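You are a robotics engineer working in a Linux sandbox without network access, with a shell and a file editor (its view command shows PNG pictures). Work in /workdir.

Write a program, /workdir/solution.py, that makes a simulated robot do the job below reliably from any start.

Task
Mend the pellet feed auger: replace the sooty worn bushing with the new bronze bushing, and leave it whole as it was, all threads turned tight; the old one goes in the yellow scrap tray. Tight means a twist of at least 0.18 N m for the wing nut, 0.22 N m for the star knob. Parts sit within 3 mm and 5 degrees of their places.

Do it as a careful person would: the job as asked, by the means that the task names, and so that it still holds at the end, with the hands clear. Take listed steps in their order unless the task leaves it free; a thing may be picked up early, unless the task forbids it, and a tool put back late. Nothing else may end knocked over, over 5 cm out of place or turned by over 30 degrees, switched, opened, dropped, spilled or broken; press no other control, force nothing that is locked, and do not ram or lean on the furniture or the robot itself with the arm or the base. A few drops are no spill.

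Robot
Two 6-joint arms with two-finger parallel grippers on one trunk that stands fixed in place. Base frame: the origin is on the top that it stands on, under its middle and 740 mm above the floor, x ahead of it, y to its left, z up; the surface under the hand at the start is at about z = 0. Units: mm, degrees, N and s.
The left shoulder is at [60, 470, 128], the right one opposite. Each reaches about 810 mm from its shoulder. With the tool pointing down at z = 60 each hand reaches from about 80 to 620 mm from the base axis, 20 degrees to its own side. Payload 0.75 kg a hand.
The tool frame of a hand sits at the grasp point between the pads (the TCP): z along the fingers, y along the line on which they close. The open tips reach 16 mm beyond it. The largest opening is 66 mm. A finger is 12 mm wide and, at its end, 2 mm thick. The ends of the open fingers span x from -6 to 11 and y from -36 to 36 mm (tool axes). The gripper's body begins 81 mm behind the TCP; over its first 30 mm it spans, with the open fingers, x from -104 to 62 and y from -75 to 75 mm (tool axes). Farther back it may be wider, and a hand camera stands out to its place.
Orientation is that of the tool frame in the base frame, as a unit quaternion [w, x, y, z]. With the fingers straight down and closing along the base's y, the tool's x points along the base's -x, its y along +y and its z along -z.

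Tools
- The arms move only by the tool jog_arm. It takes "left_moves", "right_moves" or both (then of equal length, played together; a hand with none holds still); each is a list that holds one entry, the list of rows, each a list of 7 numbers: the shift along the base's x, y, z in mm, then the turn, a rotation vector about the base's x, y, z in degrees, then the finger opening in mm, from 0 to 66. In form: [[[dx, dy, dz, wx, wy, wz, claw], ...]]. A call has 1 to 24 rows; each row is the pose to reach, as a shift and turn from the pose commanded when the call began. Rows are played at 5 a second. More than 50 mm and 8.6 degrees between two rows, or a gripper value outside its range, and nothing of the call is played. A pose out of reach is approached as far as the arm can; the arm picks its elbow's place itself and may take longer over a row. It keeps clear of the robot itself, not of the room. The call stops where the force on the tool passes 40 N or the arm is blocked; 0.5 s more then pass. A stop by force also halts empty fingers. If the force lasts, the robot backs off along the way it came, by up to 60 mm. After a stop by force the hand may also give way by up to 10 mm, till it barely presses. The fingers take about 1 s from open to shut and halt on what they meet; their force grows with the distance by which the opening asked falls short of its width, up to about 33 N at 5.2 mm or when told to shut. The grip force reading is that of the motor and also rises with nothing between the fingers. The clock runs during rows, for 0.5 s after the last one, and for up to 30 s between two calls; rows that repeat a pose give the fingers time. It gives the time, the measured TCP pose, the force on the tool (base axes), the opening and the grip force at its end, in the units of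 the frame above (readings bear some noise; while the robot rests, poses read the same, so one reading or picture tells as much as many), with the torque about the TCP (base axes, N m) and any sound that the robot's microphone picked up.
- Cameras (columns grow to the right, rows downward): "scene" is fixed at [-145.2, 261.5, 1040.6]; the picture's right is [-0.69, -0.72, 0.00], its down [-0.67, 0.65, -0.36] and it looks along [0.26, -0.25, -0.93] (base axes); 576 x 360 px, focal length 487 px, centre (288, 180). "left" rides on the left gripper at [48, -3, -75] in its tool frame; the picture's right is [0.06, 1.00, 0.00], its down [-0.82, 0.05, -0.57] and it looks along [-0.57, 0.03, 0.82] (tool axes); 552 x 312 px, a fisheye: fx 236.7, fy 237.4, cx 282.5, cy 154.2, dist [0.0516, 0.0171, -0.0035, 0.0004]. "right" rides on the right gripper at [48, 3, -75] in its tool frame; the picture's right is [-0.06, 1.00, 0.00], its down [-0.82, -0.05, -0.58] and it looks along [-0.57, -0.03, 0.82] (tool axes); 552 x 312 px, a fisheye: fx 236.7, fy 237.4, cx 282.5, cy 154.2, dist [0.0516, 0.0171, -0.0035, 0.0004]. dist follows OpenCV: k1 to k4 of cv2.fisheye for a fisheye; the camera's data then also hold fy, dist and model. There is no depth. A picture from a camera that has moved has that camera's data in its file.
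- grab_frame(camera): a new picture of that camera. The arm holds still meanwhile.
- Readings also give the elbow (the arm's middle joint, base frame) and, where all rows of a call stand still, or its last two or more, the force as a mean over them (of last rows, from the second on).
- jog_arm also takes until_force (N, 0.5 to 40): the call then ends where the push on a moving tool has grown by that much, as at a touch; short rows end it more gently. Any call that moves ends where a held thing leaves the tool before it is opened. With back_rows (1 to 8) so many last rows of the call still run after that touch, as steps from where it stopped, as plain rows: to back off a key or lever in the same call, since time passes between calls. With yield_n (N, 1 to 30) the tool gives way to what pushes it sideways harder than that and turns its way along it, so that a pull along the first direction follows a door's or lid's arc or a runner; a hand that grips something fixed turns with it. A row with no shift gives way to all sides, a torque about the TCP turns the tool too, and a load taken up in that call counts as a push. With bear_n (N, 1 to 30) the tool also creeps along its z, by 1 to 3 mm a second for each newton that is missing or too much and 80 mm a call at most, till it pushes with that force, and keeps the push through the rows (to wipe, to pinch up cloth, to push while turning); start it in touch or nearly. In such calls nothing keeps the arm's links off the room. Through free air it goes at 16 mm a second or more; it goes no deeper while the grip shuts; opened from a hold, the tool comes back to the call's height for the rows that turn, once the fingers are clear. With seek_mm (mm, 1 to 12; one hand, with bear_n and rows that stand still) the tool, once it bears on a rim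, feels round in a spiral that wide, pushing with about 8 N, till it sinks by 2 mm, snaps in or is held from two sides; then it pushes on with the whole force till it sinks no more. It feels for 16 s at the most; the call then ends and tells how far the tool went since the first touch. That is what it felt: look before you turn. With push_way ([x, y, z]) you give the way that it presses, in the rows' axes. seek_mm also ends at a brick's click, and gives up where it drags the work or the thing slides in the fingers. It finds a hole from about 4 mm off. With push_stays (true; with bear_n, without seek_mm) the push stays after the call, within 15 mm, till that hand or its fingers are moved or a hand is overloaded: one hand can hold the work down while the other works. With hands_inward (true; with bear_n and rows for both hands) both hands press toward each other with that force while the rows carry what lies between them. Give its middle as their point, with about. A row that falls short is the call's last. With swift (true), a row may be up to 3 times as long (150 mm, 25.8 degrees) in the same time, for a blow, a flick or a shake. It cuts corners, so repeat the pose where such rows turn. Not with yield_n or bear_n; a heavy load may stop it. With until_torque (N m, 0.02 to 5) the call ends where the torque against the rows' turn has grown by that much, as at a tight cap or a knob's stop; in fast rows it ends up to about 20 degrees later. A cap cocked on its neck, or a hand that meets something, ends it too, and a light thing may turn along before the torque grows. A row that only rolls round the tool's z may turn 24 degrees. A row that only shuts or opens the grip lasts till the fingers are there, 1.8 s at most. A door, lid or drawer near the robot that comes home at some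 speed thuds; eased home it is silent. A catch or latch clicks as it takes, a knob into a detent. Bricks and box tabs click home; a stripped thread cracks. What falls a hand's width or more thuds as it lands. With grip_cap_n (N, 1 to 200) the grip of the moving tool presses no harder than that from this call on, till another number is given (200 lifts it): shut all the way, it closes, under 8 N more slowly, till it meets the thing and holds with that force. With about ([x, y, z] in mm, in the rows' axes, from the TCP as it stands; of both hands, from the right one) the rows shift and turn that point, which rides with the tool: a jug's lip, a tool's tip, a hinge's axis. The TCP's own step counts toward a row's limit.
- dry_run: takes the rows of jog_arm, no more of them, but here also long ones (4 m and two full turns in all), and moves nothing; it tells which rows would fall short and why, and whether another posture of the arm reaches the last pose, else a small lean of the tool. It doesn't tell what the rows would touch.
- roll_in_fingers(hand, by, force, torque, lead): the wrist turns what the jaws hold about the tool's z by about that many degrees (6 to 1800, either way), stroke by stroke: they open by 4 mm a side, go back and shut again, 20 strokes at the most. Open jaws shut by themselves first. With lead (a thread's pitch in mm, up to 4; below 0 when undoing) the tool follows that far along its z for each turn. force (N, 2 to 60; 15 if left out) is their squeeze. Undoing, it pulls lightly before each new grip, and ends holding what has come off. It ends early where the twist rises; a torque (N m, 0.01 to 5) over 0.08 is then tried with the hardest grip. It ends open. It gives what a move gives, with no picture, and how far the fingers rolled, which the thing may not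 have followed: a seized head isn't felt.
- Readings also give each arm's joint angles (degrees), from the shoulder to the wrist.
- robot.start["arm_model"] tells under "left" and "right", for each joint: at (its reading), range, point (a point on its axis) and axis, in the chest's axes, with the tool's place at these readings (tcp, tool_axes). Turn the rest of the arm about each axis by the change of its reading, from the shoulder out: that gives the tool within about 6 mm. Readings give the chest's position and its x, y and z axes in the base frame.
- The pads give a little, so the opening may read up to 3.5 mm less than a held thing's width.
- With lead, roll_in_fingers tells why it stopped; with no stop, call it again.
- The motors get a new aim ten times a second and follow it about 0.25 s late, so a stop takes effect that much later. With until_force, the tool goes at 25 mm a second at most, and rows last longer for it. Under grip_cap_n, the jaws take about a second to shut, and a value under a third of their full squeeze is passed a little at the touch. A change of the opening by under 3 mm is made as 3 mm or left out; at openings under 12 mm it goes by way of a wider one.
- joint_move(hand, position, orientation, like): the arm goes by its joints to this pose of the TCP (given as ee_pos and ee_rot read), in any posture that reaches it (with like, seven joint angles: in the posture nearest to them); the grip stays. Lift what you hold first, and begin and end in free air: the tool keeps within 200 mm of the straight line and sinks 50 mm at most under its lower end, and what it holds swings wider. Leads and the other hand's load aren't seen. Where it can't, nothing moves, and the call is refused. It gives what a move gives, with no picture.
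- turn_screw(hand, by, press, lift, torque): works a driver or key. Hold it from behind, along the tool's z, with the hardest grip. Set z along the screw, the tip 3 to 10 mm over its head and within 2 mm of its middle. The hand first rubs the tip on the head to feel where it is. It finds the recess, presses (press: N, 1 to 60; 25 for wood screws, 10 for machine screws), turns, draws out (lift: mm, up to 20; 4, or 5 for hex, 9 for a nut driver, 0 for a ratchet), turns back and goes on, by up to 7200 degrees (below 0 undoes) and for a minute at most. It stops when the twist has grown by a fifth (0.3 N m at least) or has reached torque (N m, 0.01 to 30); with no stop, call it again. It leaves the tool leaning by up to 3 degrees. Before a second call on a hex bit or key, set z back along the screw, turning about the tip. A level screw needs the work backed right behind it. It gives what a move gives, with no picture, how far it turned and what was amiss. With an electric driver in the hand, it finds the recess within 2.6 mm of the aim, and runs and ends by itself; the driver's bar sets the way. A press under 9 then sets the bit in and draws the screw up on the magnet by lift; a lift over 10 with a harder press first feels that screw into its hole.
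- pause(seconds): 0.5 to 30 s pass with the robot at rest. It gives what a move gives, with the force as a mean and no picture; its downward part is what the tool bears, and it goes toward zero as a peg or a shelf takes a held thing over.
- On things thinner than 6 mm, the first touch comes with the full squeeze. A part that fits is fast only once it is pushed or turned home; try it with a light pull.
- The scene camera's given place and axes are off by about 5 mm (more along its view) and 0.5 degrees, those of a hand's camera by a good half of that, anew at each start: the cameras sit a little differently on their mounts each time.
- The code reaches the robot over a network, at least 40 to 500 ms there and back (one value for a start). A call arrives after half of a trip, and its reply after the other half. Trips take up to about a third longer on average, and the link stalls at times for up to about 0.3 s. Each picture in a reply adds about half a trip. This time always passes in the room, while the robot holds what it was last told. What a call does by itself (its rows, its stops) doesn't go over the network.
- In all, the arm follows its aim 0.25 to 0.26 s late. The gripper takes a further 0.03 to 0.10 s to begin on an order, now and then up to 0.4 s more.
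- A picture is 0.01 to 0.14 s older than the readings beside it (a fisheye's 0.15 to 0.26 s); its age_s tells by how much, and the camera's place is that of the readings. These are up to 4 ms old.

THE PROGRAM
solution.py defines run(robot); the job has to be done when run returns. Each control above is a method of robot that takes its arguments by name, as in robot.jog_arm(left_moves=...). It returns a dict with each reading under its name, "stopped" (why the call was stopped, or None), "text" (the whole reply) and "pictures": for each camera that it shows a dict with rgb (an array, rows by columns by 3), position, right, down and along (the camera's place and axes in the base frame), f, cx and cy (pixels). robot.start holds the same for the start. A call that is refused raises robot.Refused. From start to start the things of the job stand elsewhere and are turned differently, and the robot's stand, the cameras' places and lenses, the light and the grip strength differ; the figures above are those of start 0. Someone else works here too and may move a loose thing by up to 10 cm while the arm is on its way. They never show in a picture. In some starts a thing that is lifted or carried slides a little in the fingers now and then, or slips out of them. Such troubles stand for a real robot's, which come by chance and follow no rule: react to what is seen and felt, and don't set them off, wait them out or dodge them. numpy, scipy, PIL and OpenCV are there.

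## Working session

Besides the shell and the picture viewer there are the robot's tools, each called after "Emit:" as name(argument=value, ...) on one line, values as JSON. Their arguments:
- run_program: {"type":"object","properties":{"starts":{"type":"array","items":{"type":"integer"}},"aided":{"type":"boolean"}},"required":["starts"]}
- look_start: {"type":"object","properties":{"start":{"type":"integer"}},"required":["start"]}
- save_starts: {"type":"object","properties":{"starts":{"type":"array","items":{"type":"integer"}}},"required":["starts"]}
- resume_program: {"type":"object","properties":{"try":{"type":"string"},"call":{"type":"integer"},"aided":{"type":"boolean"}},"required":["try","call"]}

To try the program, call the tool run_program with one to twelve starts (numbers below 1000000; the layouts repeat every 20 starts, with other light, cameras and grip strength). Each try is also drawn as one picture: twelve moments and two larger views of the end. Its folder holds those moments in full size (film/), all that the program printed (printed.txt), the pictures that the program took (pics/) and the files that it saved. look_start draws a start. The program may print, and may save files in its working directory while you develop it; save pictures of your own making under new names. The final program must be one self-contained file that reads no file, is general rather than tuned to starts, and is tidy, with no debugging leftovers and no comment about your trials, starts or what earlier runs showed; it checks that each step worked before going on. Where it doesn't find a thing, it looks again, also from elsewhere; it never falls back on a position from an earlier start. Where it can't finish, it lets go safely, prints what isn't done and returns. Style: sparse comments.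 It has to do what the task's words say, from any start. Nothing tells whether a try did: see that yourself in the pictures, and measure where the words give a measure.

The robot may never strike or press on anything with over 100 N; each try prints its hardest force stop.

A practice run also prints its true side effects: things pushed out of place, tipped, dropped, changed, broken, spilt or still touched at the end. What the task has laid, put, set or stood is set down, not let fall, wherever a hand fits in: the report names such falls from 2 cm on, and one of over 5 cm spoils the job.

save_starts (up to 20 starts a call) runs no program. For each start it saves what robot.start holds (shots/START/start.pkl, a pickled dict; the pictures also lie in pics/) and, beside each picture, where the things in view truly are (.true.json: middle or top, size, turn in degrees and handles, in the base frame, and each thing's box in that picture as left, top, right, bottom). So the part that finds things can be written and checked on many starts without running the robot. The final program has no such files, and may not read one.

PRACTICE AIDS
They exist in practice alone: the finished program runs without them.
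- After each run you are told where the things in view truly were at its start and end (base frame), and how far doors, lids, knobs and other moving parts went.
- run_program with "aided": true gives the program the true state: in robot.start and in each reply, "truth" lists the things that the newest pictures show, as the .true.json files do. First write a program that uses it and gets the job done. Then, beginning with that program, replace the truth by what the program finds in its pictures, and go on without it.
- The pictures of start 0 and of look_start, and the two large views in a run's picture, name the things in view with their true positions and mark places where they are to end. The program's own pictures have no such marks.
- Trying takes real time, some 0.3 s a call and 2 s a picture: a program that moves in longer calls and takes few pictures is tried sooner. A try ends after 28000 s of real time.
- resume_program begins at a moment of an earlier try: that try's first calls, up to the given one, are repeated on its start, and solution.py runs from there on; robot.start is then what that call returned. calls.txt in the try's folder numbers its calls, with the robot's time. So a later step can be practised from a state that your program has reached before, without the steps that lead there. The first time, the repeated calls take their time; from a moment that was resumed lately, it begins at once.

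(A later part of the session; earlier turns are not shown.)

```bash
cd /workdir && cat src/10_geom.py src/20_vision.py src/30_model.py
```

```text
"""Mends the pellet feed auger: strips it, swaps the bushing and builds it up again."""
import collections
import functools
import itertools

import cv2
import numpy as np
from scipy.spatial.transform import Rotation

X, Y, Z = np.eye(3)
DOWN = np.diag([-1.0, 1.0, -1.0])


def rot(w):
    return cv2.Rodrigues(np.radians(np.asarray(w, float)))[0]


def rotvec(R):
    return Rotation.from_matrix(R).as_rotvec(degrees=True)


def pose(R=np.eye(3), p=(0, 0, 0)):
    T = np.eye(4)
    T[:3, :3], T[:3, 3] = R, p
    return T


def inv(T):
    return pose(T[:3, :3].T, -T[:3, :3].T @ T[:3, 3])


def carry(T, P):
    return np.asarray(P, float) @ T[:3, :3].T + T[:3, 3]


def carry_all(poses, P):
    return np.asarray(P, float) @ poses[:, :3, :3].transpose(0, 2, 1) + poses[:, None, :3, 3]


def nudge(T, d):
    """T, or a stack of poses, shifted by d[:3] and turned by d[3:] about its own origin, in its parent's axes."""
    T = np.array(T)
    T[..., :3, :3] = rot(d[3:]) @ T[..., :3, :3]
    T[..., :3, 3] += d[:3]
    return T


def gap(A, B):
    """The nudge that takes B to A."""
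    return np.r_[A[:3, 3] - B[:3, 3], rotvec(A[:3, :3] @ B[:3, :3].T)]


def raised(T, dz):
    return pose(p=Z * dz) @ T


def rolled(T, angle):
    return T @ pose(rot(Z * angle))


def upright(p, yaw=0.0):
    return pose(rot(Z * yaw), p)


def hand_pose(p, yaw, lean=0.0):
    """Fingers down at p; a positive lean takes the wrist away from the camera's side."""
    return pose(rot(Z * yaw) @ rot(Y * lean) @ DOWN, p)


def yaw_of(T):
    return np.degrees(np.arctan2(-T[0, 1], T[1, 1]))


def heading(v):
    return np.degrees(np.arctan2(v[1], v[0]))


def tilt_of(T):
    return np.degrees(np.arccos(np.clip(T[2, 2], -1, 1)))


def wrap(a, period=360.0):
    return (a + period / 2) % period - period / 2


def norm(v):
    return float(np.linalg.norm(v))


class Chain:
    """The joint chain of one arm, as the motors read it."""

    def __init__(self, model, chest):
        self.live = [i for i, a in enumerate(model["axis"]) if norm(a) > 0.5]
        self.at = np.array(model["at"])[self.live]
        self.points = np.array(model["point"])[self.live] + chest
        axes = np.array(model["axis"])[self.live]
        self.axes = axes / np.linalg.norm(axes, axis=1)[:, None]
        self.limits = np.array(model["range"], float)[self.live]
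        self.tool = pose(Rotation.from_matrix(np.array(model["tool_axes"]).T).as_matrix(), np.array(model["tcp"]) + chest)
        tool, axes, points = self.links(np.zeros(6))
        self.sense = np.sign(axes[0, 2])
        self.bones = points[2] - points[1], norm(points[4] - points[2]), norm(tool[:3, 3] - points[4])

    def links(self, q):
        """The tool's pose, and each joint's axis and a point on it."""
        R, p, axes, points = np.eye(3), np.zeros(3), np.zeros((6, 3)), np.zeros((6, 3))
        for i, turn in enumerate(q - self.at):
            axes[i], points[i] = R @ self.axes[i], R @ self.points[i] + p
            R = R @ rot(self.axes[i] * turn)
            p = points[i] - R @ self.points[i]
        return pose(R, p) @ self.tool, axes, points

    def forward(self, q):
        return self.links(q)[0]

    def inverse(self, goals):
        """Joint angles for a stack of poses, with the elbow up; one that is too far gets a stretched elbow."""
        upper, fore, hand = self.bones
        x, y, z = (goals[:, :3, 3] - hand * goals[:, :3, 2] - self.points[1]).T
        crook, upper = np.arctan2(upper[0], upper[2]), norm(upper)
        bend = np.arccos(np.clip((x * x + y * y + z * z - upper ** 2 - fore ** 2) / (2 * upper * fore), -1, 1))
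        swing = np.arctan2(y, x)
        stoop = np.arctan2(np.hypot(x, y), z) - np.arctan2(fore * np.sin(bend), upper + fore * np.cos(bend))
        M = Rotation.from_euler("ZY", np.c_[swing, stoop + bend]).inv().as_matrix() @ goals[:, :3, :3]
        return np.degrees(np.c_[self.sense * swing, stoop - crook, bend + crook, self.sense * np.arctan2(M[:, 1, 2], M[:, 0, 2]),
                                np.arccos(np.clip(M[:, 2, 2], -1, 1)), self.sense * np.arctan2(M[:, 2, 1], -M[:, 2, 0])])

    def solve(self, goal, q):
        """Joint angles near q for the goal, or None."""
        q = np.array(q, float)
        for _ in range(25):
            T, axes, points = self.links(q)
            e = gap(goal, T)
            if np.abs(e).max() < 0.01:
                return q
            J = np.vstack([np.radians(np.cross(axes, T[:3, 3] - points).T), axes.T])
            step = np.linalg.solve(J.T @ J + 1e-4 * np.eye(6), J.T @ e)
            q += step * min(1.0, 25 / np.abs(step[:5]).max())
        return None


FINGER = np.array([(-34, 9, -72), (-22.4, 5.7, -40), (-2, 0, 16), (7.7, 0, 16), (7.7, 2.1, 16), (14.8, 17.4, -20),
                   (20, 19, -24), (20, 75, -24), (0, 95, -60), (-34, 60, -72)])
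FINGER_EDGES = [((5.4, 0.06, 15.95), (-2.0, 0.06, 16.02), np.linspace(0.1, 0.75, 6)),
                ((-2.0, 0.06, 16.02), (-22.45, 5.73, -40), np.linspace(0.08, 0.9, 22)),
                ((15.94, 19.81, -25), (7.72, 2.1, 16), np.linspace(0.25, 0.92, 16))]


class View:
    """One picture with its lens."""

    MARGIN = 64

    def __init__(self, picture):
        self.rgb = picture["rgb"]
        self.height, self.width = self.rgb.shape[:2]
        self.f = np.array([picture["f"], picture.get("fy", picture["f"])])
        self.c = np.array([picture["cx"], picture["cy"]]) - 0.5
        self.k = picture.get("dist")
        axes = np.array([picture["right"], picture["down"], picture["along"]]).T
        self.read = pose(Rotation.from_matrix(axes).as_matrix(), picture["position"])
        self.pose = self.read
        self.lab = cv2.GaussianBlur(cv2.cvtColor(self.rgb.astype(np.float32) / 255, cv2.COLOR_RGB2LAB), (0, 0), 0.6)
        self.masked = np.zeros((self.height, self.width), bool)

    def pixels(self, P, camera=None):
        C = carry(inv(self.pose if camera is None else camera), P)
        if self.k is None:
            return C[..., :2] / np.maximum(C[..., 2:], 1e-3) * self.f + self.c
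        r = np.hypot(C[..., 0], C[..., 1]) + 1e-9
        t = np.arctan2(r, C[..., 2])
        return C[..., :2] * (t * self.stretch(t) / r)[..., None] * self.f + self.c

    def stretch(self, t):
        t2, k = t * t, self.k
        return 1 + t2 * (k[0] + t2 * (k[1] + t2 * (k[2] + t2 * k[3])))

    def rays(self, uv):
        """Unit rays in the camera's own axes."""
        m = (np.asarray(uv, float) - self.c) / self.f
        r = np.hypot(m[..., 0], m[..., 1]) + 1e-9
        t = np.arctan(r)
        if self.k is not None:
            for _ in range(8):
                t = r / self.stretch(t)
        return np.concatenate([m * (np.sin(t) / r)[..., None], np.cos(t)[..., None]], -1)

    def on_level(self, uv, z):
        d = self.rays(uv) @ self.pose[:3, :3].T
        return self.pose[:3, 3] + d * ((z - self.pose[2, 3]) / np.minimum(d[..., 2:], -1e-3))

    def sample(self, uv, image=None):
        uv = np.atleast_2d(uv).astype(np.float32)
        flat = uv.reshape(-1, uv.shape[-2], 2)
        out = cv2.remap(self.lab if image is None else image, flat[..., 0], flat[..., 1], cv2.INTER_CUBIC,
                        borderMode=cv2.BORDER_REPLICATE)
        return out.reshape(uv.shape[:-1] + out.shape[2:])

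    def clear(self, uv):
        i = np.round(uv).astype(int)
        ok = (i[..., 0] >= 0) & (i[..., 0] < self.width) & (i[..., 1] >= 0) & (i[..., 1] < self.height)
        ok[ok] = ~self.masked[i[ok][:, 1], i[ok][:, 0]]
        return ok

    def mask_fingers(self, mount, opening):
        t = np.linspace(0, 1, 8, endpoint=False)[:, None, None]
        outline = (FINGER + t * (np.roll(FINGER, -1, 0) - FINGER)).transpose(1, 0, 2).reshape(-1, 3) + Y * opening / 2
        mask = np.zeros((self.height, self.width), np.uint8)
        for side in (-1, 1):
            cv2.fillPoly(mask, [np.round(self.pixels(outline * (1, side, 1), mount)).astype(np.int32)], 1)
        rows, cols = np.mgrid[:self.height, :self.width]
        mask[np.hypot(cols - self.c[0], rows - self.c[1]) > 1.13 * self.f[0]] = 1
        mask[[0, -1]] = 1
        self.masked = cv2.dilate(mask, np.ones((5, 5), np.uint8)) > 0

    def project_edges(self, P, along, camera):
        uv = self.pixels(P, camera)
        t = self.pixels(P + 0.2 * along, camera) - uv
        length = np.linalg.norm(t, axis=1) + 1e-9
        return uv, np.c_[t[:, 1], -t[:, 0]] / length[:, None], length * 5

    def edges_near(self, uv, normal, reach, rising=False):
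        """Offsets and strengths of the three strongest edges along each normal."""
        t = np.arange(-reach - 1, reach + 1.1, 0.5)
        line = uv[:, None] + t[None, :, None] * normal[:, None]
        side = np.c_[-normal[:, 1], normal[:, 0]][:, None]
        profile = sum(self.sample(line + k * side) for k in (-1, 0, 1)) / 3
        slope = profile[:, 2:] - profile[:, :-2]
        g = np.maximum(slope[..., 0], 0) if rising else np.linalg.norm(slope, axis=2)
        a, b, c = g[:, :-2], g[:, 1:-1], g[:, 2:]
        peak = np.where((b > a) & (b >= c), b, 0)
        offset = t[2:-2] + 0.25 * (a - c) / np.minimum(a - 2 * b + c, -1e-6)
        best = np.argsort(-peak, 1)[:, :3]
        return np.take_along_axis(offset, best, 1), np.take_along_axis(peak, best, 1)

    def contrasts(self):
        """For each of 12 directions, how much of an edge lies across it at each pixel."""
        gx, gy = (cv2.Sobel(self.lab, cv2.CV_32F, i, 1 - i) / 8 for i in (1, 0))
        maps = []
        for a in np.arange(12) * np.pi / 12:
            c, s = np.cos(a), np.sin(a)
            g = np.clip(np.linalg.norm(gx * c + gy * s, axis=2) - np.linalg.norm(gy * c - gx * s, axis=2), 0, None)
            g = np.where(self.masked, 0.1, g / (g + 2)).astype(np.float32)
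            maps.append(np.pad(cv2.GaussianBlur(g, (0, 0), 1.5), self.MARGIN, constant_values=0.1))
        return maps

    def best_turn(self, P, along, camera, reach):
        """The turn of the camera, by up to reach pixels, that lays these edges on the most contrast, and that contrast."""
        uv, normal, _ = self.project_edges(P, along, camera)
        bins = np.round(np.arctan2(normal[:, 1], normal[:, 0]) / np.pi * 12).astype(int) % 12
        size, middle = 2 * reach + 1, np.median(uv, 0)
        score = sum(self.contrasts[k][y:y + size, x:x + size] for k, (x, y) in zip(bins, np.round(uv).astype(int) + self.MARGIN - reach))
        y, x = np.unravel_index(score.argmax(), score.shape)
        return pose(rot(np.degrees(np.cross(self.rays(middle + (x - reach, y - reach)), self.rays(middle))))), score.max() / len(P)


class Solid:
    """An upright prism: a round one, or one over a polygon. Plain solids hide edges but offer none."""

    def __init__(self, z0, z1, centre=(0, 0), radius=None, outline=None, plain=False, bore=0.0, rims=(0, 1), uprights=True):
        self.z, self.centre, self.radius, self.bore = (z0, z1), np.array(centre, float), radius, bore
        self.outline = None if outline is None else np.array(outline, float) + self.centre
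        self.plain, self.rims, self.uprights = plain, rims, uprights

    def edges(self, eye, step):
        points, along = [], []

        def line(a, b):
            a, b = np.array(a, float), np.array(b, float)
            n = max(1, round(norm(b - a) / step))
            points.append(a + (np.arange(n)[:, None] + 0.5) / n * (b - a))
            along.append(np.tile((b - a) / norm(b - a), (n, 1)))

        def circle(radius, z):
            a = np.linspace(0, 2 * np.pi, max(12, int(2 * np.pi * radius / step)), endpoint=False)
            points.append(np.c_[self.centre + radius * np.c_[np.cos(a), np.sin(a)], 0 * a + z])
            along.append(np.c_[-np.sin(a), np.cos(a), 0 * a])

        for z in (self.z[i] for i in self.rims):
            if self.outline is None:
                circle(self.radius, z)
            else:
                for a, b in zip(self.outline, np.roll(self.outline, -1, 0)):
                    line((*a, z), (*b, z))
        if self.bore:
            circle(self.bore, self.z[int(eye[2] > self.z[0])])
        corners = self.outline
        if corners is None:
            d = eye[:2] - self.centre
            a = np.arctan2(d[1], d[0]) + np.array([-1, 1]) * np.arccos(min(1, self.radius / (norm(d) + 1e-6)))
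            corners = self.centre + self.radius * np.c_[np.cos(a), np.sin(a)]
        elif self.radius:
            facing = np.linalg.det(np.stack([np.roll(corners, -1, 0) - corners, eye[:2] - corners], 1)) > 0
            corners = corners[facing != np.roll(facing, 1)]
        for c in corners if self.uprights else ():
            line((*c, self.z[0]), (*c, self.z[1]))
        return np.vstack(points), np.vstack(along)

    def points(self, step=6.0):
        """Points all over its walls and its top."""
        if self.outline is None:
            a = np.linspace(0, 2 * np.pi, max(8, int(2 * np.pi * self.radius / step)), endpoint=False)
            rim = self.centre + self.radius * np.c_[np.cos(a), np.sin(a)]
        else:
            rim = np.vstack([np.linspace(a, b, 1 + int(norm(b - a) / step), endpoint=False)
                             for a, b in zip(self.outline, np.roll(self.outline, -1, 0))])
        top = np.mgrid[rim[:, 0].min():rim[:, 0].max():step * 1.5, rim[:, 1].min():rim[:, 1].max():step * 1.5].reshape(2, -1).T
        if self.outline is None:
            top = top[np.linalg.norm(top - self.centre, axis=1) < self.radius]
        levels = np.linspace(*self.z, 2 + int((self.z[1] - self.z[0]) / step / 2))
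        return np.vstack([np.c_[xy, np.full(len(xy), z)] for xy, z in [(top, self.z[1]), *((rim, z) for z in levels)]])

    def hides(self, P, eye, skin=0.3):
        D = eye - P
        D = np.where(np.abs(D) < 1e-6, 1e-6, D)
        a, b = (self.z[0] + skin - P[:, 2]) / D[:, 2], (self.z[1] - skin - P[:, 2]) / D[:, 2]
        near, far = np.maximum(np.minimum(a, b), 0), np.minimum(np.maximum(a, b), 1)
        if self.radius is None:
            a = (self.outline.min(0) + skin - P[:, :2]) / D[:, :2]
            b = (self.outline.max(0) - skin - P[:, :2]) / D[:, :2]
            return np.minimum(far, np.maximum(a, b).min(1)) > np.maximum(near, np.minimum(a, b).max(1))
        o = P[:, :2] - self.centre
        A, B = (D[:, :2] ** 2).sum(1), (o * D[:, :2]).sum(1)
        root = np.sqrt(np.maximum(B * B - A * ((o * o).sum(1) - (self.radius - skin) ** 2), 0))
        return np.minimum(far, (root - B) / A) > np.maximum(near, (-root - B) / A)


class Wire:
    """An edge that hides nothing."""

    plain = False

    def __init__(self, points):
        self.points = np.array(points, float)

    def edges(self, eye, step):
        along = np.gradient(self.points, axis=0)
        return self.points, along / np.linalg.norm(along, axis=1)[:, None]

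    def hides(self, P, eye, skin):
        return np.zeros(len(P), bool)


def ring(radius, z0, z1, centre=(0, 0), **options):
    """A round solid of which only the top rim shows."""
    return Solid(z0, z1, centre, radius, rims=(1,), uprights=False, **options)


def block(x0, x1, y0, y1, z0, z1, **options):
    return Solid(z0, z1, outline=[(x0, y0), (x1, y0), (x1, y1), (x0, y1)], **options)


def lobed(count, radius, depth, points):
    a = np.linspace(0, 2 * np.pi, count * points, endpoint=False)
    return (radius - depth * (1 - np.cos(count * a)) / 2)[:, None] * np.c_[np.cos(a), np.sin(a)]


def rounded(x, y, radius):
    a = np.radians([0, 45, 90])
    corner = np.c_[x - radius + radius * np.cos(a), y - radius + radius * np.sin(a)]
    return np.vstack([corner, corner[::-1] * (-1, 1), -corner, corner[::-1] * (1, -1)])


def seen_edges(view, solids, camera, others=(), step=2.0):
    """Edge points of the solids that this camera sees; others are (solids, their pose in the same frame)."""
    eye = camera[:3, 3]
    P, along = (np.vstack(a) for a in zip(*(s.edges(eye, step) for s in solids if not s.plain)))
    uv, normal, length = view.project_edges(P, along, camera)
    ok = view.clear(uv) & (length > 0.2)
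    for shape, T in [(solids, np.eye(4)), *others]:
        local, local_eye = carry(inv(T), P), carry(inv(T), eye)
        for s in shape:
            ok &= ~s.hides(local, local_eye, 0.3 if shape is solids else -0.5)
    return P[ok], along[ok]


def fit_edges(view, edges, camera_at, prior, reaches, noise=1.2, rising=False, start=0.0):
    """Fits the parameters d of camera_at(d) so that edges(camera) meet the picture's.

    Gives d, its covariance, the share of edge points that were met, and their number."""
    d, weight = np.zeros(len(prior)) + start, np.linalg.inv(prior)
    spread, share, count = prior, 0.0, 0
    for reach in reaches:
        camera = camera_at(d)
        P, along = edges(camera)
        if len(P) < 8:
            return d, prior, 0.0, 0
        uv, normal, _ = view.project_edges(P, along, camera)
        offset, strength = view.edges_near(uv, normal, reach, rising)
        w = np.clip((strength - 1) / 5, 0, 1) / (1 + (offset / max(reach / 3, 0.6)) ** 2) ** 2
        e, w = offset[np.arange(len(P)), w.argmax(1)], w.max(1)
        J = np.array([((view.pixels(P, camera_at(d + 0.01 * unit)) - uv) * normal).sum(1) * 100 for unit in np.eye(len(d))]).T
        spread = np.linalg.inv(J.T @ (J * w[:, None]) / noise ** 2 + weight)
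        d = d + spread @ (J.T @ (w * e) / noise ** 2 - weight @ d)
        share, count = float(np.mean((np.abs(e) < 0.9) & (w > 0.08))), len(P)
    return d, spread, share, count


def fit_part(view, shape, guess, spread, reaches, others=(), camera=None, step=1.5):
    """The pose near the guess at which the shape's edges meet the picture's, and the share that do."""
    camera = view.pose if camera is None else camera
    around = [(solids, inv(guess) @ T) for solids, T in others]
    d, _, share, _ = fit_edges(view, lambda eye: seen_edges(view, shape, eye, around, step),
                               lambda d: inv(nudge(guess, d)) @ camera, spread, reaches, 0.8)
    return nudge(guess, d), share


def slide_into_place(view, shape, guess, reach):
    """The guess, slid along the table to where the shape's edges best meet the picture's, and their contrast there."""
    camera = inv(guess) @ view.pose
    P, along = seen_edges(view, shape, camera)
    if len(P) < 8:
        return guess, 0.0
    middle, (turn, contrast) = carry(guess, P.mean(0)), view.best_turn(P, along, camera, reach)
    return pose(p=view.on_level(view.pixels(middle, view.pose @ turn), middle[2]) - middle) @ guess, contrast


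def cloud(solids):
    return np.vstack([s.points() for s in solids])


class Kind:
    """How a part looks and is held: pinch is the pads' height over its foot, period the turn between like grips.

    For a part that has tipped over, fallen gives the pinch and width, sides the edges, rests the tilts and spins."""

    def __init__(self, edges, bulk, pinch, width, period, pitch=0.0, travel=0.0, fallen=None, sides=None, rests=()):
        self.edges, self.bulk, self.points = edges, bulk, cloud(bulk)
        self.low, self.high = self.points.min(0), self.points.max(0)
        self.pinch, self.width, self.period, self.pitch, self.travel = pinch, width, period, pitch, travel
        self.fallen, self.sides, self.rests = fallen, sides or edges, [(0, 0), *rests]

    def shape(self, tilt):
        return self.sides if tilt > 30 else self.edges

    def grip(self, T):
        """The pinch, the width and the opening to come with, for the part at T."""
        pinch, width = self.fallen if tilt_of(T) > 30 else (self.pinch, self.width)
        return pinch, width, min(66.0, width + 20)

    def laid(self, tilt, spin=0.0):
        """Its pose on the table when tilted so far, with its pinch over the origin."""
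        T = pose(rot(Y * tilt) @ rot(Z * spin))
        body = cloud([s for s in self.bulk if s.radius] or self.bulk)
        return nudge(T, np.r_[-self.grip(T)[0] * T[0, 2], 0, -carry(T, body)[:, 2].min(), 0, 0, 0])

    def middle(self, T):
        return carry(T, Z * self.high[2] / 2)

    def holds(self, T, step, lean, along, cant):
        """Poses of a hand, in the frame of the part at T, that leans so far ahead and cants so far sideways."""
        pinch, tilt, turns = self.grip(T)[0], tilt_of(T), np.arange(0, 360, step)
        if tilt < 30:
            lift = (abs(lean) / 15 if self.pitch else max(-lean, 0) / 11) + abs(cant) / 3
            point = pose(rot(X * cant), (along, 0, pinch + lift))
            hands = [T @ point @ hand_pose((0, 0, 0), turn, lean) for turn in turns]
        else:
            point = np.maximum(carry(T, Z * pinch), (-np.inf, -np.inf, 5 + abs(lean) / 12))
            yaws = yaw_of(T) + turns if tilt > 150 else heading(T[:3, 2]) + np.array([0, 180])
            hands = [hand_pose(point, yaw, lean) for yaw in yaws]
        return inv(T) @ np.array(hands) @ pose(p=-Z * PADS)


PADS = 12.0  # how far beyond the TCP the pads pinch
# The auger's frame: origin on the table under the shaft, x along the plate. Its chute may be on either side.
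STUD = 55.0
STUD_THREAD, STUD_TOP, SHOULDER, SHAFT_THREAD, SHAFT_TOP = 116.0, 128.0, 136.0, 150.0, 164.0
HOUSING = [block(-85.4, 85.4, -60.3, 60.3, 0, 4), Solid(4, 80, radius=30.5, rims=()), block(-70, 70, -36, 36, 80, 94),
           block(-23.1, 23.1, -74.5, 74.5, 20, 61.3, plain=True), ring(10.4, 93, 94),
           *(ring(4.7, 4, 9.5, (70.2 * i, 45.2 * j)) for i in (-1, 1) for j in (-1, 1)),
           *(ring(6.85, 94, 106, (STUD * i, 0)) for i in (-1, 1)),
           *(Solid(106, STUD_TOP, (STUD * i, 0), 3, plain=True) for i in (-1, 1)),
           Solid(94, SHOULDER, radius=6, plain=True), Solid(SHOULDER, SHAFT_TOP, radius=4, plain=True)]
HOUSING_POINTS = cloud(HOUSING)
SEATED_PLATE = block(-70, 70, -20, 20, 106, 116)
TRAY = [ring(None, 0, 25, outline=rounded(64.5, 49.5, 8))]
TRAY_POINTS = cloud([block(-65, 65, -50, -45, 0, 25), block(-65, 65, 45, 50, 0, 25),
                     block(-65, -60, -50, 50, 0, 25), block(60, 65, -50, 50, 0, 25)])
TRAY_FLOOR = 4.0
ROBOT_POINTS = np.vstack([cloud([Solid(0, 30, radius=45), Solid(0, 150, radius=25)]),
                          *(Solid(0, z, (60, y), r).points(10) for y in (-470, 470) for z, r in ((30, 100), (170, 50)))])
# How each is spotted from afar: a colour, the level and half sizes of its patch, and the shape.
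AUGER_MARK = "red", 113, (70, 20), HOUSING + [SEATED_PLATE]
TRAY_MARK = "yellow", 15, (65, 50), TRAY

ARC = np.radians(np.linspace(20, 170, 12))
WING = np.array([(7.3, 3.3), (14, 6.5), (17, 12.5), (16.5, 17.5), (14, 19.7), (9.5, 19.7), (7.3, 17.5), (6.7, 11)])
WING = np.vstack([np.linspace(a, b, 3, endpoint=False) for a, b in zip(WING, WING[1:])])
BUSHING = Kind([Solid(12, 24, radius=17, bore=6.4), Solid(0, 12, radius=10, bore=6.4, rims=(0,))],
               [Solid(12, 24, radius=17), Solid(0, 12, radius=10)], 19, 32, 15,
               fallen=(18, 32), rests=((60, 0), (90, 0), (180, 0)))
PLATE = Kind([block(-70, 70, -20, 20, 0, 10), ring(6.8, 0, 10), *(ring(3.45, 0, 10, (STUD * i, 0)) for i in (-1, 1))],
             [block(-70, 70, -20, 20, 0, 10)], 6.5, 39.5, 180)
NUT = Kind([ring(7.04, 0, 11, bore=3.1),
            *(Wire(np.c_[i * (12 + 5.1 * np.cos(ARC)), 0 * ARC + 1.76 * j, 13.6 + 6.2 * np.sin(ARC)]) for i in (-1, 1) for j in (-1, 1))],
           [Solid(0, 11, radius=7), block(-17, 17, -2, 2, 4, 20)], 7.5, 12.5, 180, pitch=1.0, travel=6.3,
           fallen=(13.6, 32), rests=((90, 72), (90, 90), (90, 108)),
           sides=[Solid(0, 11, radius=6.6), *(Wire(np.insert(WING * (i, 1), 1, 0, 1)) for i in (-1, 1))])
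GEAR = Kind([ring(24, 0, 14, outline=lobed(24, 28, 3.6, 2), bore=4.3)], [Solid(0, 14, radius=28)], 7.5, 53.2, 15,
            fallen=(7, 53.2), sides=[Solid(0, 14, radius=24, outline=lobed(24, 28, 3.6, 2), bore=4.3)], rests=((90, 0),))
KNOB = Kind([ring(14, 15, 28.5, outline=lobed(6, 16.85, 3.05, 10)), Solid(0, 15, radius=8, plain=True)],
            [Solid(16, 28.5, radius=16.5), Solid(0, 16, radius=8.5)], 20.5, 30, 60, pitch=1.25, travel=8.0,
            fallen=(21.7, 31), rests=((68, 30), (90, 30), (180, 0)),
            sides=[Solid(16.2, 28.5, radius=15, outline=lobed(6, 16.5, 3.6, 10)), Solid(0, 16.2, radius=8.6, bore=4, rims=(0,))])


class Part:
    """One part. Its pose is in the auger's frame while it is on its pin, else in the base frame, or None if not known.

    Its gates are the heights at which it may catch on its way down the pin, each with the play that it has there."""

    def __init__(self, name, kind, seat, gates, colour=None, pinned=True):
        self.name, self.kind, self.seat, self.gates, self.colour = name, kind, upright(seat), gates, colour
        self.top = gates[0][0]
        self.pinned, self.pose, self.last_seen = pinned, self.seat if pinned else None, None
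        self.lifted_at = 0.0

    def tilt(self):
        """How it lies, or lay before it was lifted."""
        return self.lifted_at if self.pose is None else tilt_of(self.pose)

    def lose(self, T):
        self.pinned, self.pose, self.last_seen = False, None, T[:3, 3]
```

```bash
cd /workdir && cat src/40_robot.py src/50_plan.py
```

```text
class Trouble(Exception):
    pass


class Calibration:
    """Kalman filter for the auger's place and, per arm, joint offsets, camera mount, base and local error."""

    def __init__(self):
        arm = np.r_[0.6, 0.6, 0.6, 2.5, 2.5, 2.5, [3.0] * 3, [0.35] * 3, [1.5] * 3, [0.4] * 3, [0.1] * 3]
        self.x = np.zeros(3 + 2 * len(arm))
        self.P = np.diag(np.r_[1.0, 1.0, 1.0, arm, arm] ** 2)
        self.first = {"left": 3, "right": 3 + len(arm)}
        self.local_spread = arm[15:] ** 2

    def auger(self, x=None):
        x = self.x if x is None else x
        return upright((x[0], x[1], 0), x[2])

    def suppose(self, T):
        """Starts anew from a rough place of the auger."""
        self.x[:3] = *T[:2, 3], yaw_of(T)
        self.P[:3], self.P[:, :3] = 0, 0
        self.P[:3, :3] = np.diag([22.0, 22.0, 5.0]) ** 2

    def age(self, hand, distance):
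        """The local error fades as the hand moves on."""
        i = np.arange(15, 21) + self.first[hand]
        keep = np.exp(-distance / 150)
        self.x[i] *= keep
        self.P[i] *= keep
        self.P[:, i] *= keep
        self.P[i, i] += (1 - keep ** 2) * self.local_spread + self.local_spread * 0.05

    def observe(self, predict, fit):
        """predict(x) gives a camera pose; fit(pose, covariance) gives its correction and covariance, or None."""
        T = predict(self.x)
        H = np.array([gap(predict(self.x + 0.01 * unit), T) * 100 for unit in np.eye(len(self.x))]).T
        S = H @ self.P @ H.T + np.diag([0.1] * 3 + [0.03] * 3) ** 2
        found = fit(T, S)
        if found is None:
            return False
        d, spread = found
        K = self.P @ H.T @ np.linalg.inv(S)
        step = K @ d
        self.x = self.x + step
        self.x = self.x + K @ (H @ step - gap(predict(self.x), T))
        self.P = self.P - K @ (S - spread) @ K.T
        return True


class Arm:
    """One arm, moved in true poses: the readings corrected by the calibration."""

    # Short of the robot's own body, of a wall behind the shoulder, of the stretched elbow and of the wrist's flip.
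    LIMITS = np.array([(-76, 76), (-18, 68), (27, 170), (-120, 120), (9, 123.5), (-171, 171)])
    HOME = np.array([0.0, -12, 80, 0, 112, 0])
    EASE = np.array([1.5, 5, 22, 10, 10, 10])
    FRICTION = np.array([0.15, 0.25, 0.55, 0.22, 0.28, 0.25])

    def __init__(self, robot, name, calibration):
        self.robot, self.name, self.cal = robot, name, calibration
        start = robot.start
        self.chain = Chain(start["arm_model"][name], np.array(start["chest position"]))
        self.shoulder = self.chain.points[1]
        self.side = np.sign(self.shoulder[1])
        self.take(start)
        self.lens = inv(self.chain.forward(self.q)) @ View(start["pictures"][name]).read
        self.claw = 66.0
        self.learned = np.zeros((2, 6))
        self.lag = self.band(self.q).mean(0)
        self.adrift, self.calibrated = True, False
        self.load, self.grasp, self.shunned = None, None, []
        self.last_look = self.tool

    def take(self, reply):
        w, x, y, z = reply[self.name + "_ee_rot"]
        read = pose(Rotation.from_quat([x, y, z, w]).as_matrix(), reply[self.name + "_ee_pos"])
        coarse = np.array(reply[self.name + "_joint angles"])[self.chain.live]
        fine = self.chain.solve(read, coarse)
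        self.q = coarse if fine is None else fine
        self.opening = reply[self.name + "_opening"]
        self.twist = -np.dot(reply[self.name + "_torque"], read[:3, 2])
        return reply

    def errors(self, x=None):
        first = self.cal.first[self.name]
        return (self.cal.x if x is None else x)[first:first + 21]

    def tool_at(self, q, x=None):
        e = self.errors(x)
        return nudge(self.chain.forward(q + e[:6]), e[15:] + np.r_[e[12:15], 0, 0, 0])

    def mount(self, x=None):
        return nudge(self.lens, self.errors(x)[6:12])

    @property
    def tool(self):
        return self.tool_at(self.q)

    def as_read(self, goal):
        e = self.errors()
        return nudge(goal, -e[15:] - np.r_[e[12:15], 0, 0, 0])

    def joints(self, goal, q):
        """The joint readings near q that put the true tool at the goal, or None."""
        q = self.chain.solve(self.as_read(goal), q + self.errors()[:6])
        return None if q is None else q - self.errors()[:6]

    def postures(self, goals):
        return self.chain.inverse(self.as_read(goals)) - self.errors()[:6]

    def reach(self, goal, spare=0.0):
        """The joint readings for the goal, or None if they are beyond the limits."""
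        q = self.postures(goal[None])[0]
        return q if self.strain(q) <= 1 + spare else None

    def strain(self, q):
        """0 well within the joints' limits, 1 at the nearest one."""
        return np.maximum(0, (1 - np.minimum(q - self.LIMITS[:, 0], self.LIMITS[:, 1] - q) / self.EASE).max(-1))

    def band(self, q):
        """Command less reading of each joint as it turns down and as it turns up: its sag, less and plus its friction."""
        T, axes, points = self.chain.links(q)
        masses, load = np.array([points[2], points[4], T[:3, 3]]), np.zeros(6)
        for i in (1, 2):
            load[i] = axes[i] @ np.cross((0.6, 0.6, 0.4) @ (masses - points[i]), Z) / 500
        friction = self.FRICTION + (0, 0.5 * abs(load[1]), 0, 0, 0, 0)
        return 0.92 * load + np.array([-friction, friction]) + self.learned

    def send(self, rows, claw=None, **options):
        """Plays rows and keeps track of how far the command leads the joints."""
        claws = np.broadcast_to(self.claw if claw is None else claw, len(rows))
        poses = [np.eye(4), *(nudge(np.eye(4), row) for row in rows)]
        if any(norm(d[:3]) > 49 or norm(d[3:]) > 8.4 for d in map(gap, poses[1:], poses)):
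            options["swift"] = True
        moves = [[float(v) for v in (*row, c)] for row, c in zip(rows, claws)]
        aim = nudge(self.chain.forward(self.q + self.lag), rows[-1])
        reply = self.take(self.robot.jog_arm(**{self.name + "_moves": [moves]}, **options))
        self.claw = float(claws[-1])
        q = self.chain.solve(aim, self.q)
        if q is None or reply["stopped"] or "out of reach" in reply["text"]:
            self.lag, self.adrift = self.band(self.q).mean(0), True
        else:
            self.lag = q - self.q
        return reply

    def resync(self):
        """In free air: orders the pose that the arm is in, so that the command is known again."""
        aim = self.q + self.band(self.q).mean(0)
        T = self.chain.forward(aim)
        x, y, z, w = Rotation.from_matrix(T[:3, :3]).as_quat().tolist()
        try:
            self.take(self.robot.joint_move(hand=self.name, position=T[:3, 3].tolist(), orientation=[w, x, y, z]))
        except self.robot.Refused:
            return
        self.lag, self.adrift = aim - self.q, False

    def rest(self, seconds=0.5):
        before = self.q
        self.take(self.robot.pause(seconds=seconds))
        self.lag = self.lag + before - self.q

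    def play(self, targets, claw=None, eager=1.0, learn=0.0, **options):
        """Plays joint targets, each joint led by its friction in the way that it goes. In free air it can learn that lead."""
        start, q, rows = self.chain.forward(self.q + self.lag), self.q, []
        low, high = self.band(q)
        way = np.clip(2 * (self.lag - low) / np.maximum(high - low, 0.1) - 1, -1, 1)
        for new in targets:
            way = np.clip(way + (new - q) * 14, -1, 1)
            q = new
            low, high = self.band(q)
            rows.append(gap(self.chain.forward(q + (low + high + (high - low) * way * eager) / 2), start))
        reply = self.send(rows, claw, **options)
        if learn and not self.adrift:
            shares = np.clip([0.5 - way, 0.5 + way], 0, 1)
            self.learned = np.clip(self.learned + learn * shares * np.clip(q - self.q, -0.5, 0.5), -0.7, 0.7)
        return reply

    def follow(self, goals, claw=None, **options):
        targets = [self.q]
        for goal in goals:
            targets.append(self.joints(goal, targets[-1]))
            if targets[-1] is None:
                raise Trouble("a pose is out of reach")
        return self.play(targets[1:], claw, **options)

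    def move(self, goal, speed=15.0, claw=None, **options):
        """Goes straight to the goal, by so many mm a row."""
        here = self.tool
        d = gap(goal, here)
        n = int(np.clip(np.ceil(max(norm(d[:3]) / speed, norm(d[3:]) / 7)), 1, 24))
        return self.follow([nudge(here, d * (i + 1) / n) for i in range(n)], claw, **options)

    def travel(self, way, claw=None):
        """Goes through these joint poses, with a soft start and end."""
        way = np.vstack([self.q, way])
        shifts = np.linalg.norm(np.diff([self.tool_at(q)[:3, 3] for q in way], axis=0), axis=1)
        turns = np.abs(np.diff(way, axis=0))
        rows = np.r_[0, np.cumsum(np.c_[shifts / 30, turns / (6, 6, 6, 6, 6, 13), turns.sum(1) / 17].max(1) + 1e-6)]
        t = np.linspace(0, 1, int(np.ceil(rows[-1])) + 1)[1:]
        t = (t - 0.4 * np.sin(2 * np.pi * t) / (2 * np.pi)) * rows[-1]
        targets = np.transpose([np.interp(t, rows, joint) for joint in way.T])
        for first in range(0, len(targets), 24):
            reply = self.play(targets[first:first + 24], claw, learn=0.25)
            if reply["stopped"]:
                break
        return reply

    def settle(self, goal, side=0.7, height=1.5, tries=3):
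        for _ in range(tries):
            e = gap(goal, self.tool)
            if norm(e[:2]) < side and abs(e[2]) < height and norm(e[3:]) < 1:
                return
            self.move(goal, 8, learn=0.6)

    def arrive(self, goal, side=0.8, height=1.0):
        """As settle, for a pose that nothing should keep the hand from."""
        self.settle(goal, side, height, 4)
        e = gap(goal, self.tool)
        if norm(e[:2]) > 3.5 or abs(e[2]) > 4.5:
            self.adrift = True
            raise Trouble("the fingers are held up")

    def approach(self, goal):
        self.move(goal, 10, learn=0.6)
        self.arrive(goal)

    def grip(self, claw):
        return self.send([np.zeros(6)], claw)

    def release(self):
        """Stops pushing, then opens the fingers a little."""
        self.play([self.q, self.q], (self.claw, min(66, self.opening + 14)), eager=0)

    def look(self):
        self.rest()
        view = View(self.robot.grab_frame(camera=self.name)["pictures"][self.name])
        q = self.chain.solve(view.read @ inv(self.lens), self.q)
        view.q, view.opening = self.q if q is None else q, self.opening
        moved = gap(self.tool, self.last_look)
        self.cal.age(self.name, norm(moved[:3]) + norm(moved[3:]))
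        self.last_look = self.tool
        self.place(view)
        return view

    def camera(self, view, x=None):
        return self.tool_at(view.q, x) @ self.mount(x)

    def place(self, view):
        view.pose = self.camera(view)
        view.tool = self.tool_at(view.q)
        view.mask_fingers(self.mount(), view.opening)

    def fit_fingers(self, view):
        """Finds the camera's true place on the hand from the outline of the open fingers."""
        points, along = [], []
        for side in (-1, 1):
            for a, b, t in FINGER_EDGES:
                a, b = ((np.array(v) + Y * view.opening / 2) * (1, side, 1) for v in (a, b))
                points.append(a + t[:, None] * (b - a))
                along.append(np.tile(-side * (b - a) / norm(b - a), (len(t), 1)))
        edges = np.vstack(points), np.vstack(along)

        def fit(T, S):
            normal = view.project_edges(*edges, T)[1]
            shifts = np.mgrid[-11:12, -11:12, -11:12].reshape(3, -1).T * np.sqrt(np.diag(S)[:3]) / 3
            uv = view.pixels(edges[0] - shifts[:, None], T)
            finger, beside = (view.sample(uv + k * normal)[..., 0] for k in (-2, 2))
            shift = shifts[np.clip(beside - finger, 0, 35).sum(1).argmax()]
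            d, spread, share, _ = fit_edges(view, lambda _: edges, lambda d: nudge(T, d), S, (5, 5, 4, 3, 2, 2), 0.6,
                                            rising=True, start=np.r_[shift, 0, 0, 0])
            return (d, spread + np.diag([0.15] * 3 + [0.0] * 3) ** 2) if share > 0.7 else None

        ok = self.cal.observe(self.mount, fit)
        self.place(view)
        return ok

    def fit_auger(self, view, shape, others=(), wide=False, guess=None):
        """Corrects the calibration by the auger's edges; others are (solids, pose in the auger's frame)."""
        def edges(camera):
            return seen_edges(view, shape, camera, others, 2.5)

        def fit(T, S):
            start = T if guess is None else guess
            for reach in (32, 6) if wide else ():
                P, along = edges(start)
                if len(P) < 60:
                    return None
                start = start @ view.best_turn(P, along, start, reach)[0]
            reaches = (9, 9, 7, 7, 5, 5, 4, 3, 3, 2, 2, 2) if wide else (4, 3, 3, 2, 2)
            d, spread, view.share, view.count = fit_edges(view, edges, lambda d: nudge(start, d), S, reaches)
            return (gap(nudge(start, d), T), spread) if view.share > 0.55 and view.count > 60 else None

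        view.share = view.count = 0
        ok = self.cal.observe(lambda x: inv(self.cal.auger(x)) @ self.camera(view, x), fit)
        self.place(view)
        return ok


Places = collections.namedtuple("Places", "costs poses rise")
HAND_BOXES = [((-104, -75, -135), (62, 75, -81)), ((20, -25, -100), (66, 25, -62)), ((-55, -55, -245), (55, 55, -135))]
HAND_CORNERS = np.array([(x, y, high[2]) for low, high in HAND_BOXES for x in (low[0], high[0]) for y in (low[1], high[1])])
KNUCKLES = [(-10, -30, -40), (-10, 30, -40)]
STROKE_OPEN = 45.0
CHANCE = np.random.default_rng(0)
SWEEP = np.array([1, 1, 1, 0.5, 0.5, 0.2])  # how much each joint moves the hand


def outside(P, low, high):
    return np.maximum(np.subtract(low, P), P - high).max(1)


def clearance(tool, opening, points, kind=None, grasp=None):
    """How far the hand, and what it holds, stays from the points and the hand's body from the table."""
    near = points[np.abs(points - tool[:3, 3] + 110 * tool[:3, 2]).max(1) < 200]
    room = carry(tool, HAND_CORNERS)[:, 2].min() - 8
    if len(near):
        P = carry(inv(tool), near)
        x, y, back = P[:, 0], np.abs(P[:, 1]) - opening / 2, 16 - P[:, 2]
        fingers = np.max([-2 - 0.365 * back - x, x - 7.7 - 0.2 * back, -y, y - 2.1 - 0.43 * back, -back, back - 97], 0)
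        room = min(room, fingers.min(), *(outside(P, *box).min() - 5 for box in HAND_BOXES))
        if kind is not None:
            room = min(room, outside(carry(inv(grasp), P), kind.low, kind.high).min())
    return room


def forearm_clearance(arm, q, points):
    tall = points[points[:, 2] > 110]
    elbow, wrist = arm.chain.links(q)[2][[2, 4]]
    t = np.clip((tall - wrist) @ (elbow - wrist) / norm(elbow - wrist) ** 2, 0, 1)
    return np.linalg.norm(tall - wrist - t[:, None] * (elbow - wrist), axis=1).min(initial=500) - 45


def hump(lean, share):
    """How far a leaning hand rises on its way back, so that the lower finger stays clear."""
    return 0.45 * abs(lean) * np.sin(np.pi * share)


def lean_of(tool):
    return 180 - tilt_of(tool)


class Planner:
    """Rates poses and ways of one arm among obstacle points."""

    def __init__(self, arm, points):
        self.arm, self.points, self.known = arm, points, {}

    def strains(self, tools, opening, rise, strokes):
        """What it costs the arm to work at each of these poses and rise from it, or inf; strokes turn half a round from there."""
        arm = self.arm
        # A hold that is already taken gets some leeway.
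        spare, dip = (0.3, 5) if arm.load else (0.0, 1)
        q = arm.postures(tools)
        strain = np.maximum(arm.strain(q), arm.strain(arm.postures(raised(tools, rise))))
        from_base = np.maximum(np.abs(carry_all(tools, KNUCKLES) - arm.shoulder * (1, 1, 0)) - Z * 80, 0)
        strain = np.maximum(strain, (185 - np.linalg.norm(from_base, axis=2).min(1)) / 32)
        tips = carry_all(tools, [(x, y * opening / 2, 16) for x in (-2, 7.7) for y in (-1, 1)])
        fine = (strain <= 1 + spare) & (tips[..., 2].min(1) > -dip) & (carry_all(tools, HAND_CORNERS)[..., 2].min(1) > 8.5)
        if strokes:
            fine &= np.abs(q[:, 5] + 180 * arm.chain.sense) < arm.LIMITS[5, 1]
        return np.where(fine, strain + np.abs(q[:, 5]) / 600, np.inf)

    def crowding(self, tool, opening, rise, strokes):
        """What the things around such a pose add to its cost."""
        if any(norm(d[:3]) < 45 and norm(d[3:]) < 25 for d in (gap(raised(tool, rise), T) for T in self.arm.shunned)):
            return np.inf
        poses = [(raised(tool, dz), opening) for dz in np.linspace(0, rise, 4)]
        if strokes:
            poses += [(raised(rolled(tool, 180 * t), hump(lean_of(tool), t)), STROKE_OPEN) for t in np.linspace(0, 1, 13)]
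        room = min(12, forearm_clearance(self.arm, self.arm.postures(tool[None])[0], self.points))
        for T, gape in poses:
            room = min(room, clearance(T, gape, self.points))
            if room < 0.5:
                return np.inf
        return 1.5 * (1 - room / 12)

    def cheapest(self, tools, extras, work, bound=np.inf, count=1):
        """So many of the poses, as (cost, index), that cost least and less than bound; work is (opening, rise, strokes)."""
        least, found = extras + self.strains(tools, *work), []
        for i in np.argsort(least)[:150]:
            if least[i] >= bound:
                break
            key = (np.round(tools[i, :3] * (100, 100, 100, 1)).astype(int).tobytes(), work)
                self.known[key] = self.crowding(tools[i], *work)
            if least[i] + self.known[key] < bound:
                found = sorted([*found, (least[i] + self.known[key], i)])[:count]
                bound = found[-1][0] if len(found) == count else bound
        return found

    def placing(self, kind, grasp, opening, places, bound=np.inf):
        """The cheapest of the places for a part held so, as (cost, pose); the pose is None if there is none."""
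        costs, poses, rise = places
        if len(poses) and tilt_of(poses[0]) % 179 > 1:
            # A tilted part is spun about its axis till the fingers close level.
            poses = np.vstack([rolled(poses, yaw_of(inv(grasp)) + turn) for turn in (0, 180)])
            costs = np.tile(costs, 2)
        strokes = kind.pitch > 0 and bool((poses[:, 2, 3] > 100).any())
        for cost, i in self.cheapest(poses @ inv(grasp), costs, (opening, rise, strokes), bound) if len(poses) else ():
            return cost, poses[i]
        return np.inf, None

    def hold(self, kind, source, rise, places, strokes=False, step=15):
        """The cheapest hold on a part at source with which it also gets to one of the places, or None."""
        if not len(places.poses):
            return None
        best, opening = (np.inf, None), kind.grip(source)[2]
        slant = abs(tilt_of(source) - tilt_of(places.poses[0])) / 2
        leans = range(-52, 53, 4) if slant > 10 else range(-42, 43, 6)
        ways = itertools.product(leans, *(((0, 15, -15, 30, -30), (0, 6, -6)) if kind is PLATE else ((0,), (0,))))
        ways = [(abs(abs(lean) - slant) / 9 + 0.4 * (lean < 0) + abs(along) / 10 + abs(cant) / 3, lean, along, cant) for lean, along, cant in ways]
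        for base, *way in sorted(ways):
            if base >= best[0]:
                break
            holds = kind.holds(source, step if strokes or kind.period == 15 else kind.period, *way)
            for first, i in self.cheapest(source @ holds, base, (opening, rise, strokes), best[0], 4):
                second, _ = self.placing(kind, inv(holds[i]), opening, places, best[0] - first)
                best = min(best, (first + second, holds[i]), key=lambda option: option[0])
        if best[1] is None and step > 5 and (strokes or kind is BUSHING):
            return self.hold(kind, source, rise, places, strokes, 5)
        return best[1]

    def place_for_load(self, places):
        arm = self.arm
        return self.placing(arm.load.kind, arm.grasp, min(66.0, round(arm.opening) + 20), places)[1]

    def room_at(self, q, opening):
        arm = self.arm
        tool, kind = arm.tool_at(q), arm.load and arm.load.kind
        lowest = carry(tool @ arm.grasp, kind.points)[:, 2].min() if kind else tool[2, 3] - 16
        return min(lowest, clearance(tool, opening, self.points, kind, arm.grasp), forearm_clearance(arm, q, self.points))

    def ascent(self, q, opening):
        """Joint poses, with their heights, that lead up from q, sidestepping where the arm or the room asks for it."""
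        arm, way = self.arm, []
        while True:
            tool = arm.tool_at(q)
            way.append((tool[2, 3], q))
            inward = (arm.shoulder - tool[:3, 3] + 200 * tool[:3, 2]) * (1, 1, 0)
            best = -np.inf, None
            for step, turn in [(0, 0), *((step, turn) for step in (18, 36) for turn in (0, 60, -60, 120, -120, 180))]:
                if tool[2, 3] > 340 or best[0] > 20 - step / 6:
                    break
                new = arm.reach(pose(tool[:3, :3], tool[:3, 3] + rot(Z * turn) @ inward / norm(inward) * step + Z * 40),
                                spare=max(0, arm.strain(q) - 1) + 0.2)
                if new is not None:
                    new[5] = q[5] + wrap(new[5] - q[5])
                    best = max(best, (min(21, self.room_at(new, opening)) - step / 6, new), key=lambda option: option[0])
            q = best[1]
            if q is None:
                return way

    def rooms(self, way, opening):
        """The room at small steps along a way of joint poses."""
        for a, b in zip(way, way[1:]):
            for q in np.linspace(a, b, 2 + int((np.abs(b - a) * SWEEP).max() / 1.2)):
                yield self.room_at(q, opening)

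    def detour(self, goal, opening, margin):
        """Legs that lead to the goal by two poses picked from a scatter around the way's ends, or None."""
        def free(*way):
            return all(room >= margin for room in self.rooms(way, opening))

        def handy(q):
            tool = self.arm.tool_at(q)
            return lean_of(tool) < 50 and (np.abs(tool[:3, 3]) < (500, 560, 400)).all() and self.room_at(q, opening) > margin + 12

        start, scatter = self.arm.q, CHANCE.normal(size=(400, 6)) * (22, 10, 22, 15, 20, 25)
        firsts, lasts = ([q for q in np.clip([Arm.HOME, *(end + scatter)], *Arm.LIMITS.T) if handy(q) and free(end, q)] for end in (start, goal))
        ways = sorted(([start, a, b, goal] for a in firsts for b in lasts), key=lambda way: np.linalg.norm(np.diff(way, axis=0) * SWEEP, axis=1).sum())
        return next(([[q] for q in way[1:]] for way in ways[:100] + ways[100::1 + len(ways) // 300] if free(*way[1:3])), None)

    def route(self, goal, opening):
        """Legs, each a list of joint poses, that lead to the goal over everything in between; none if there is no way."""
        start = self.arm.q
        wanted = min(20, self.room_at(start, opening) - 1, self.room_at(goal, opening) - 1)
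        best = min(self.rooms([start, goal], opening)), [[goal]]
        ascents = [] if best[0] >= wanted else [self.ascent(q, opening) for q in (start, goal)]
        for height, via in [*((height, []) for height in range(130, 371, 40)), (250, [Arm.HOME]), (370, [Arm.HOME])]:
            if best[0] >= wanted:
                break
            up, down = ([q for i, (z, q) in enumerate(way) if not i or z < height + 20] for way in ascents)
            room = min(self.rooms(up + via + down[::-1], opening))
            if room > best[0] + 1:
                best = room, [leg for leg in (up[1:], via, down[-1:], down[-2::-1]) if leg]
        for margin in (min(wanted, 12), min(wanted, 4)):
            legs = best[1] if best[0] >= margin else self.detour(goal, opening, margin)
            if legs:
                return legs
        return []
```

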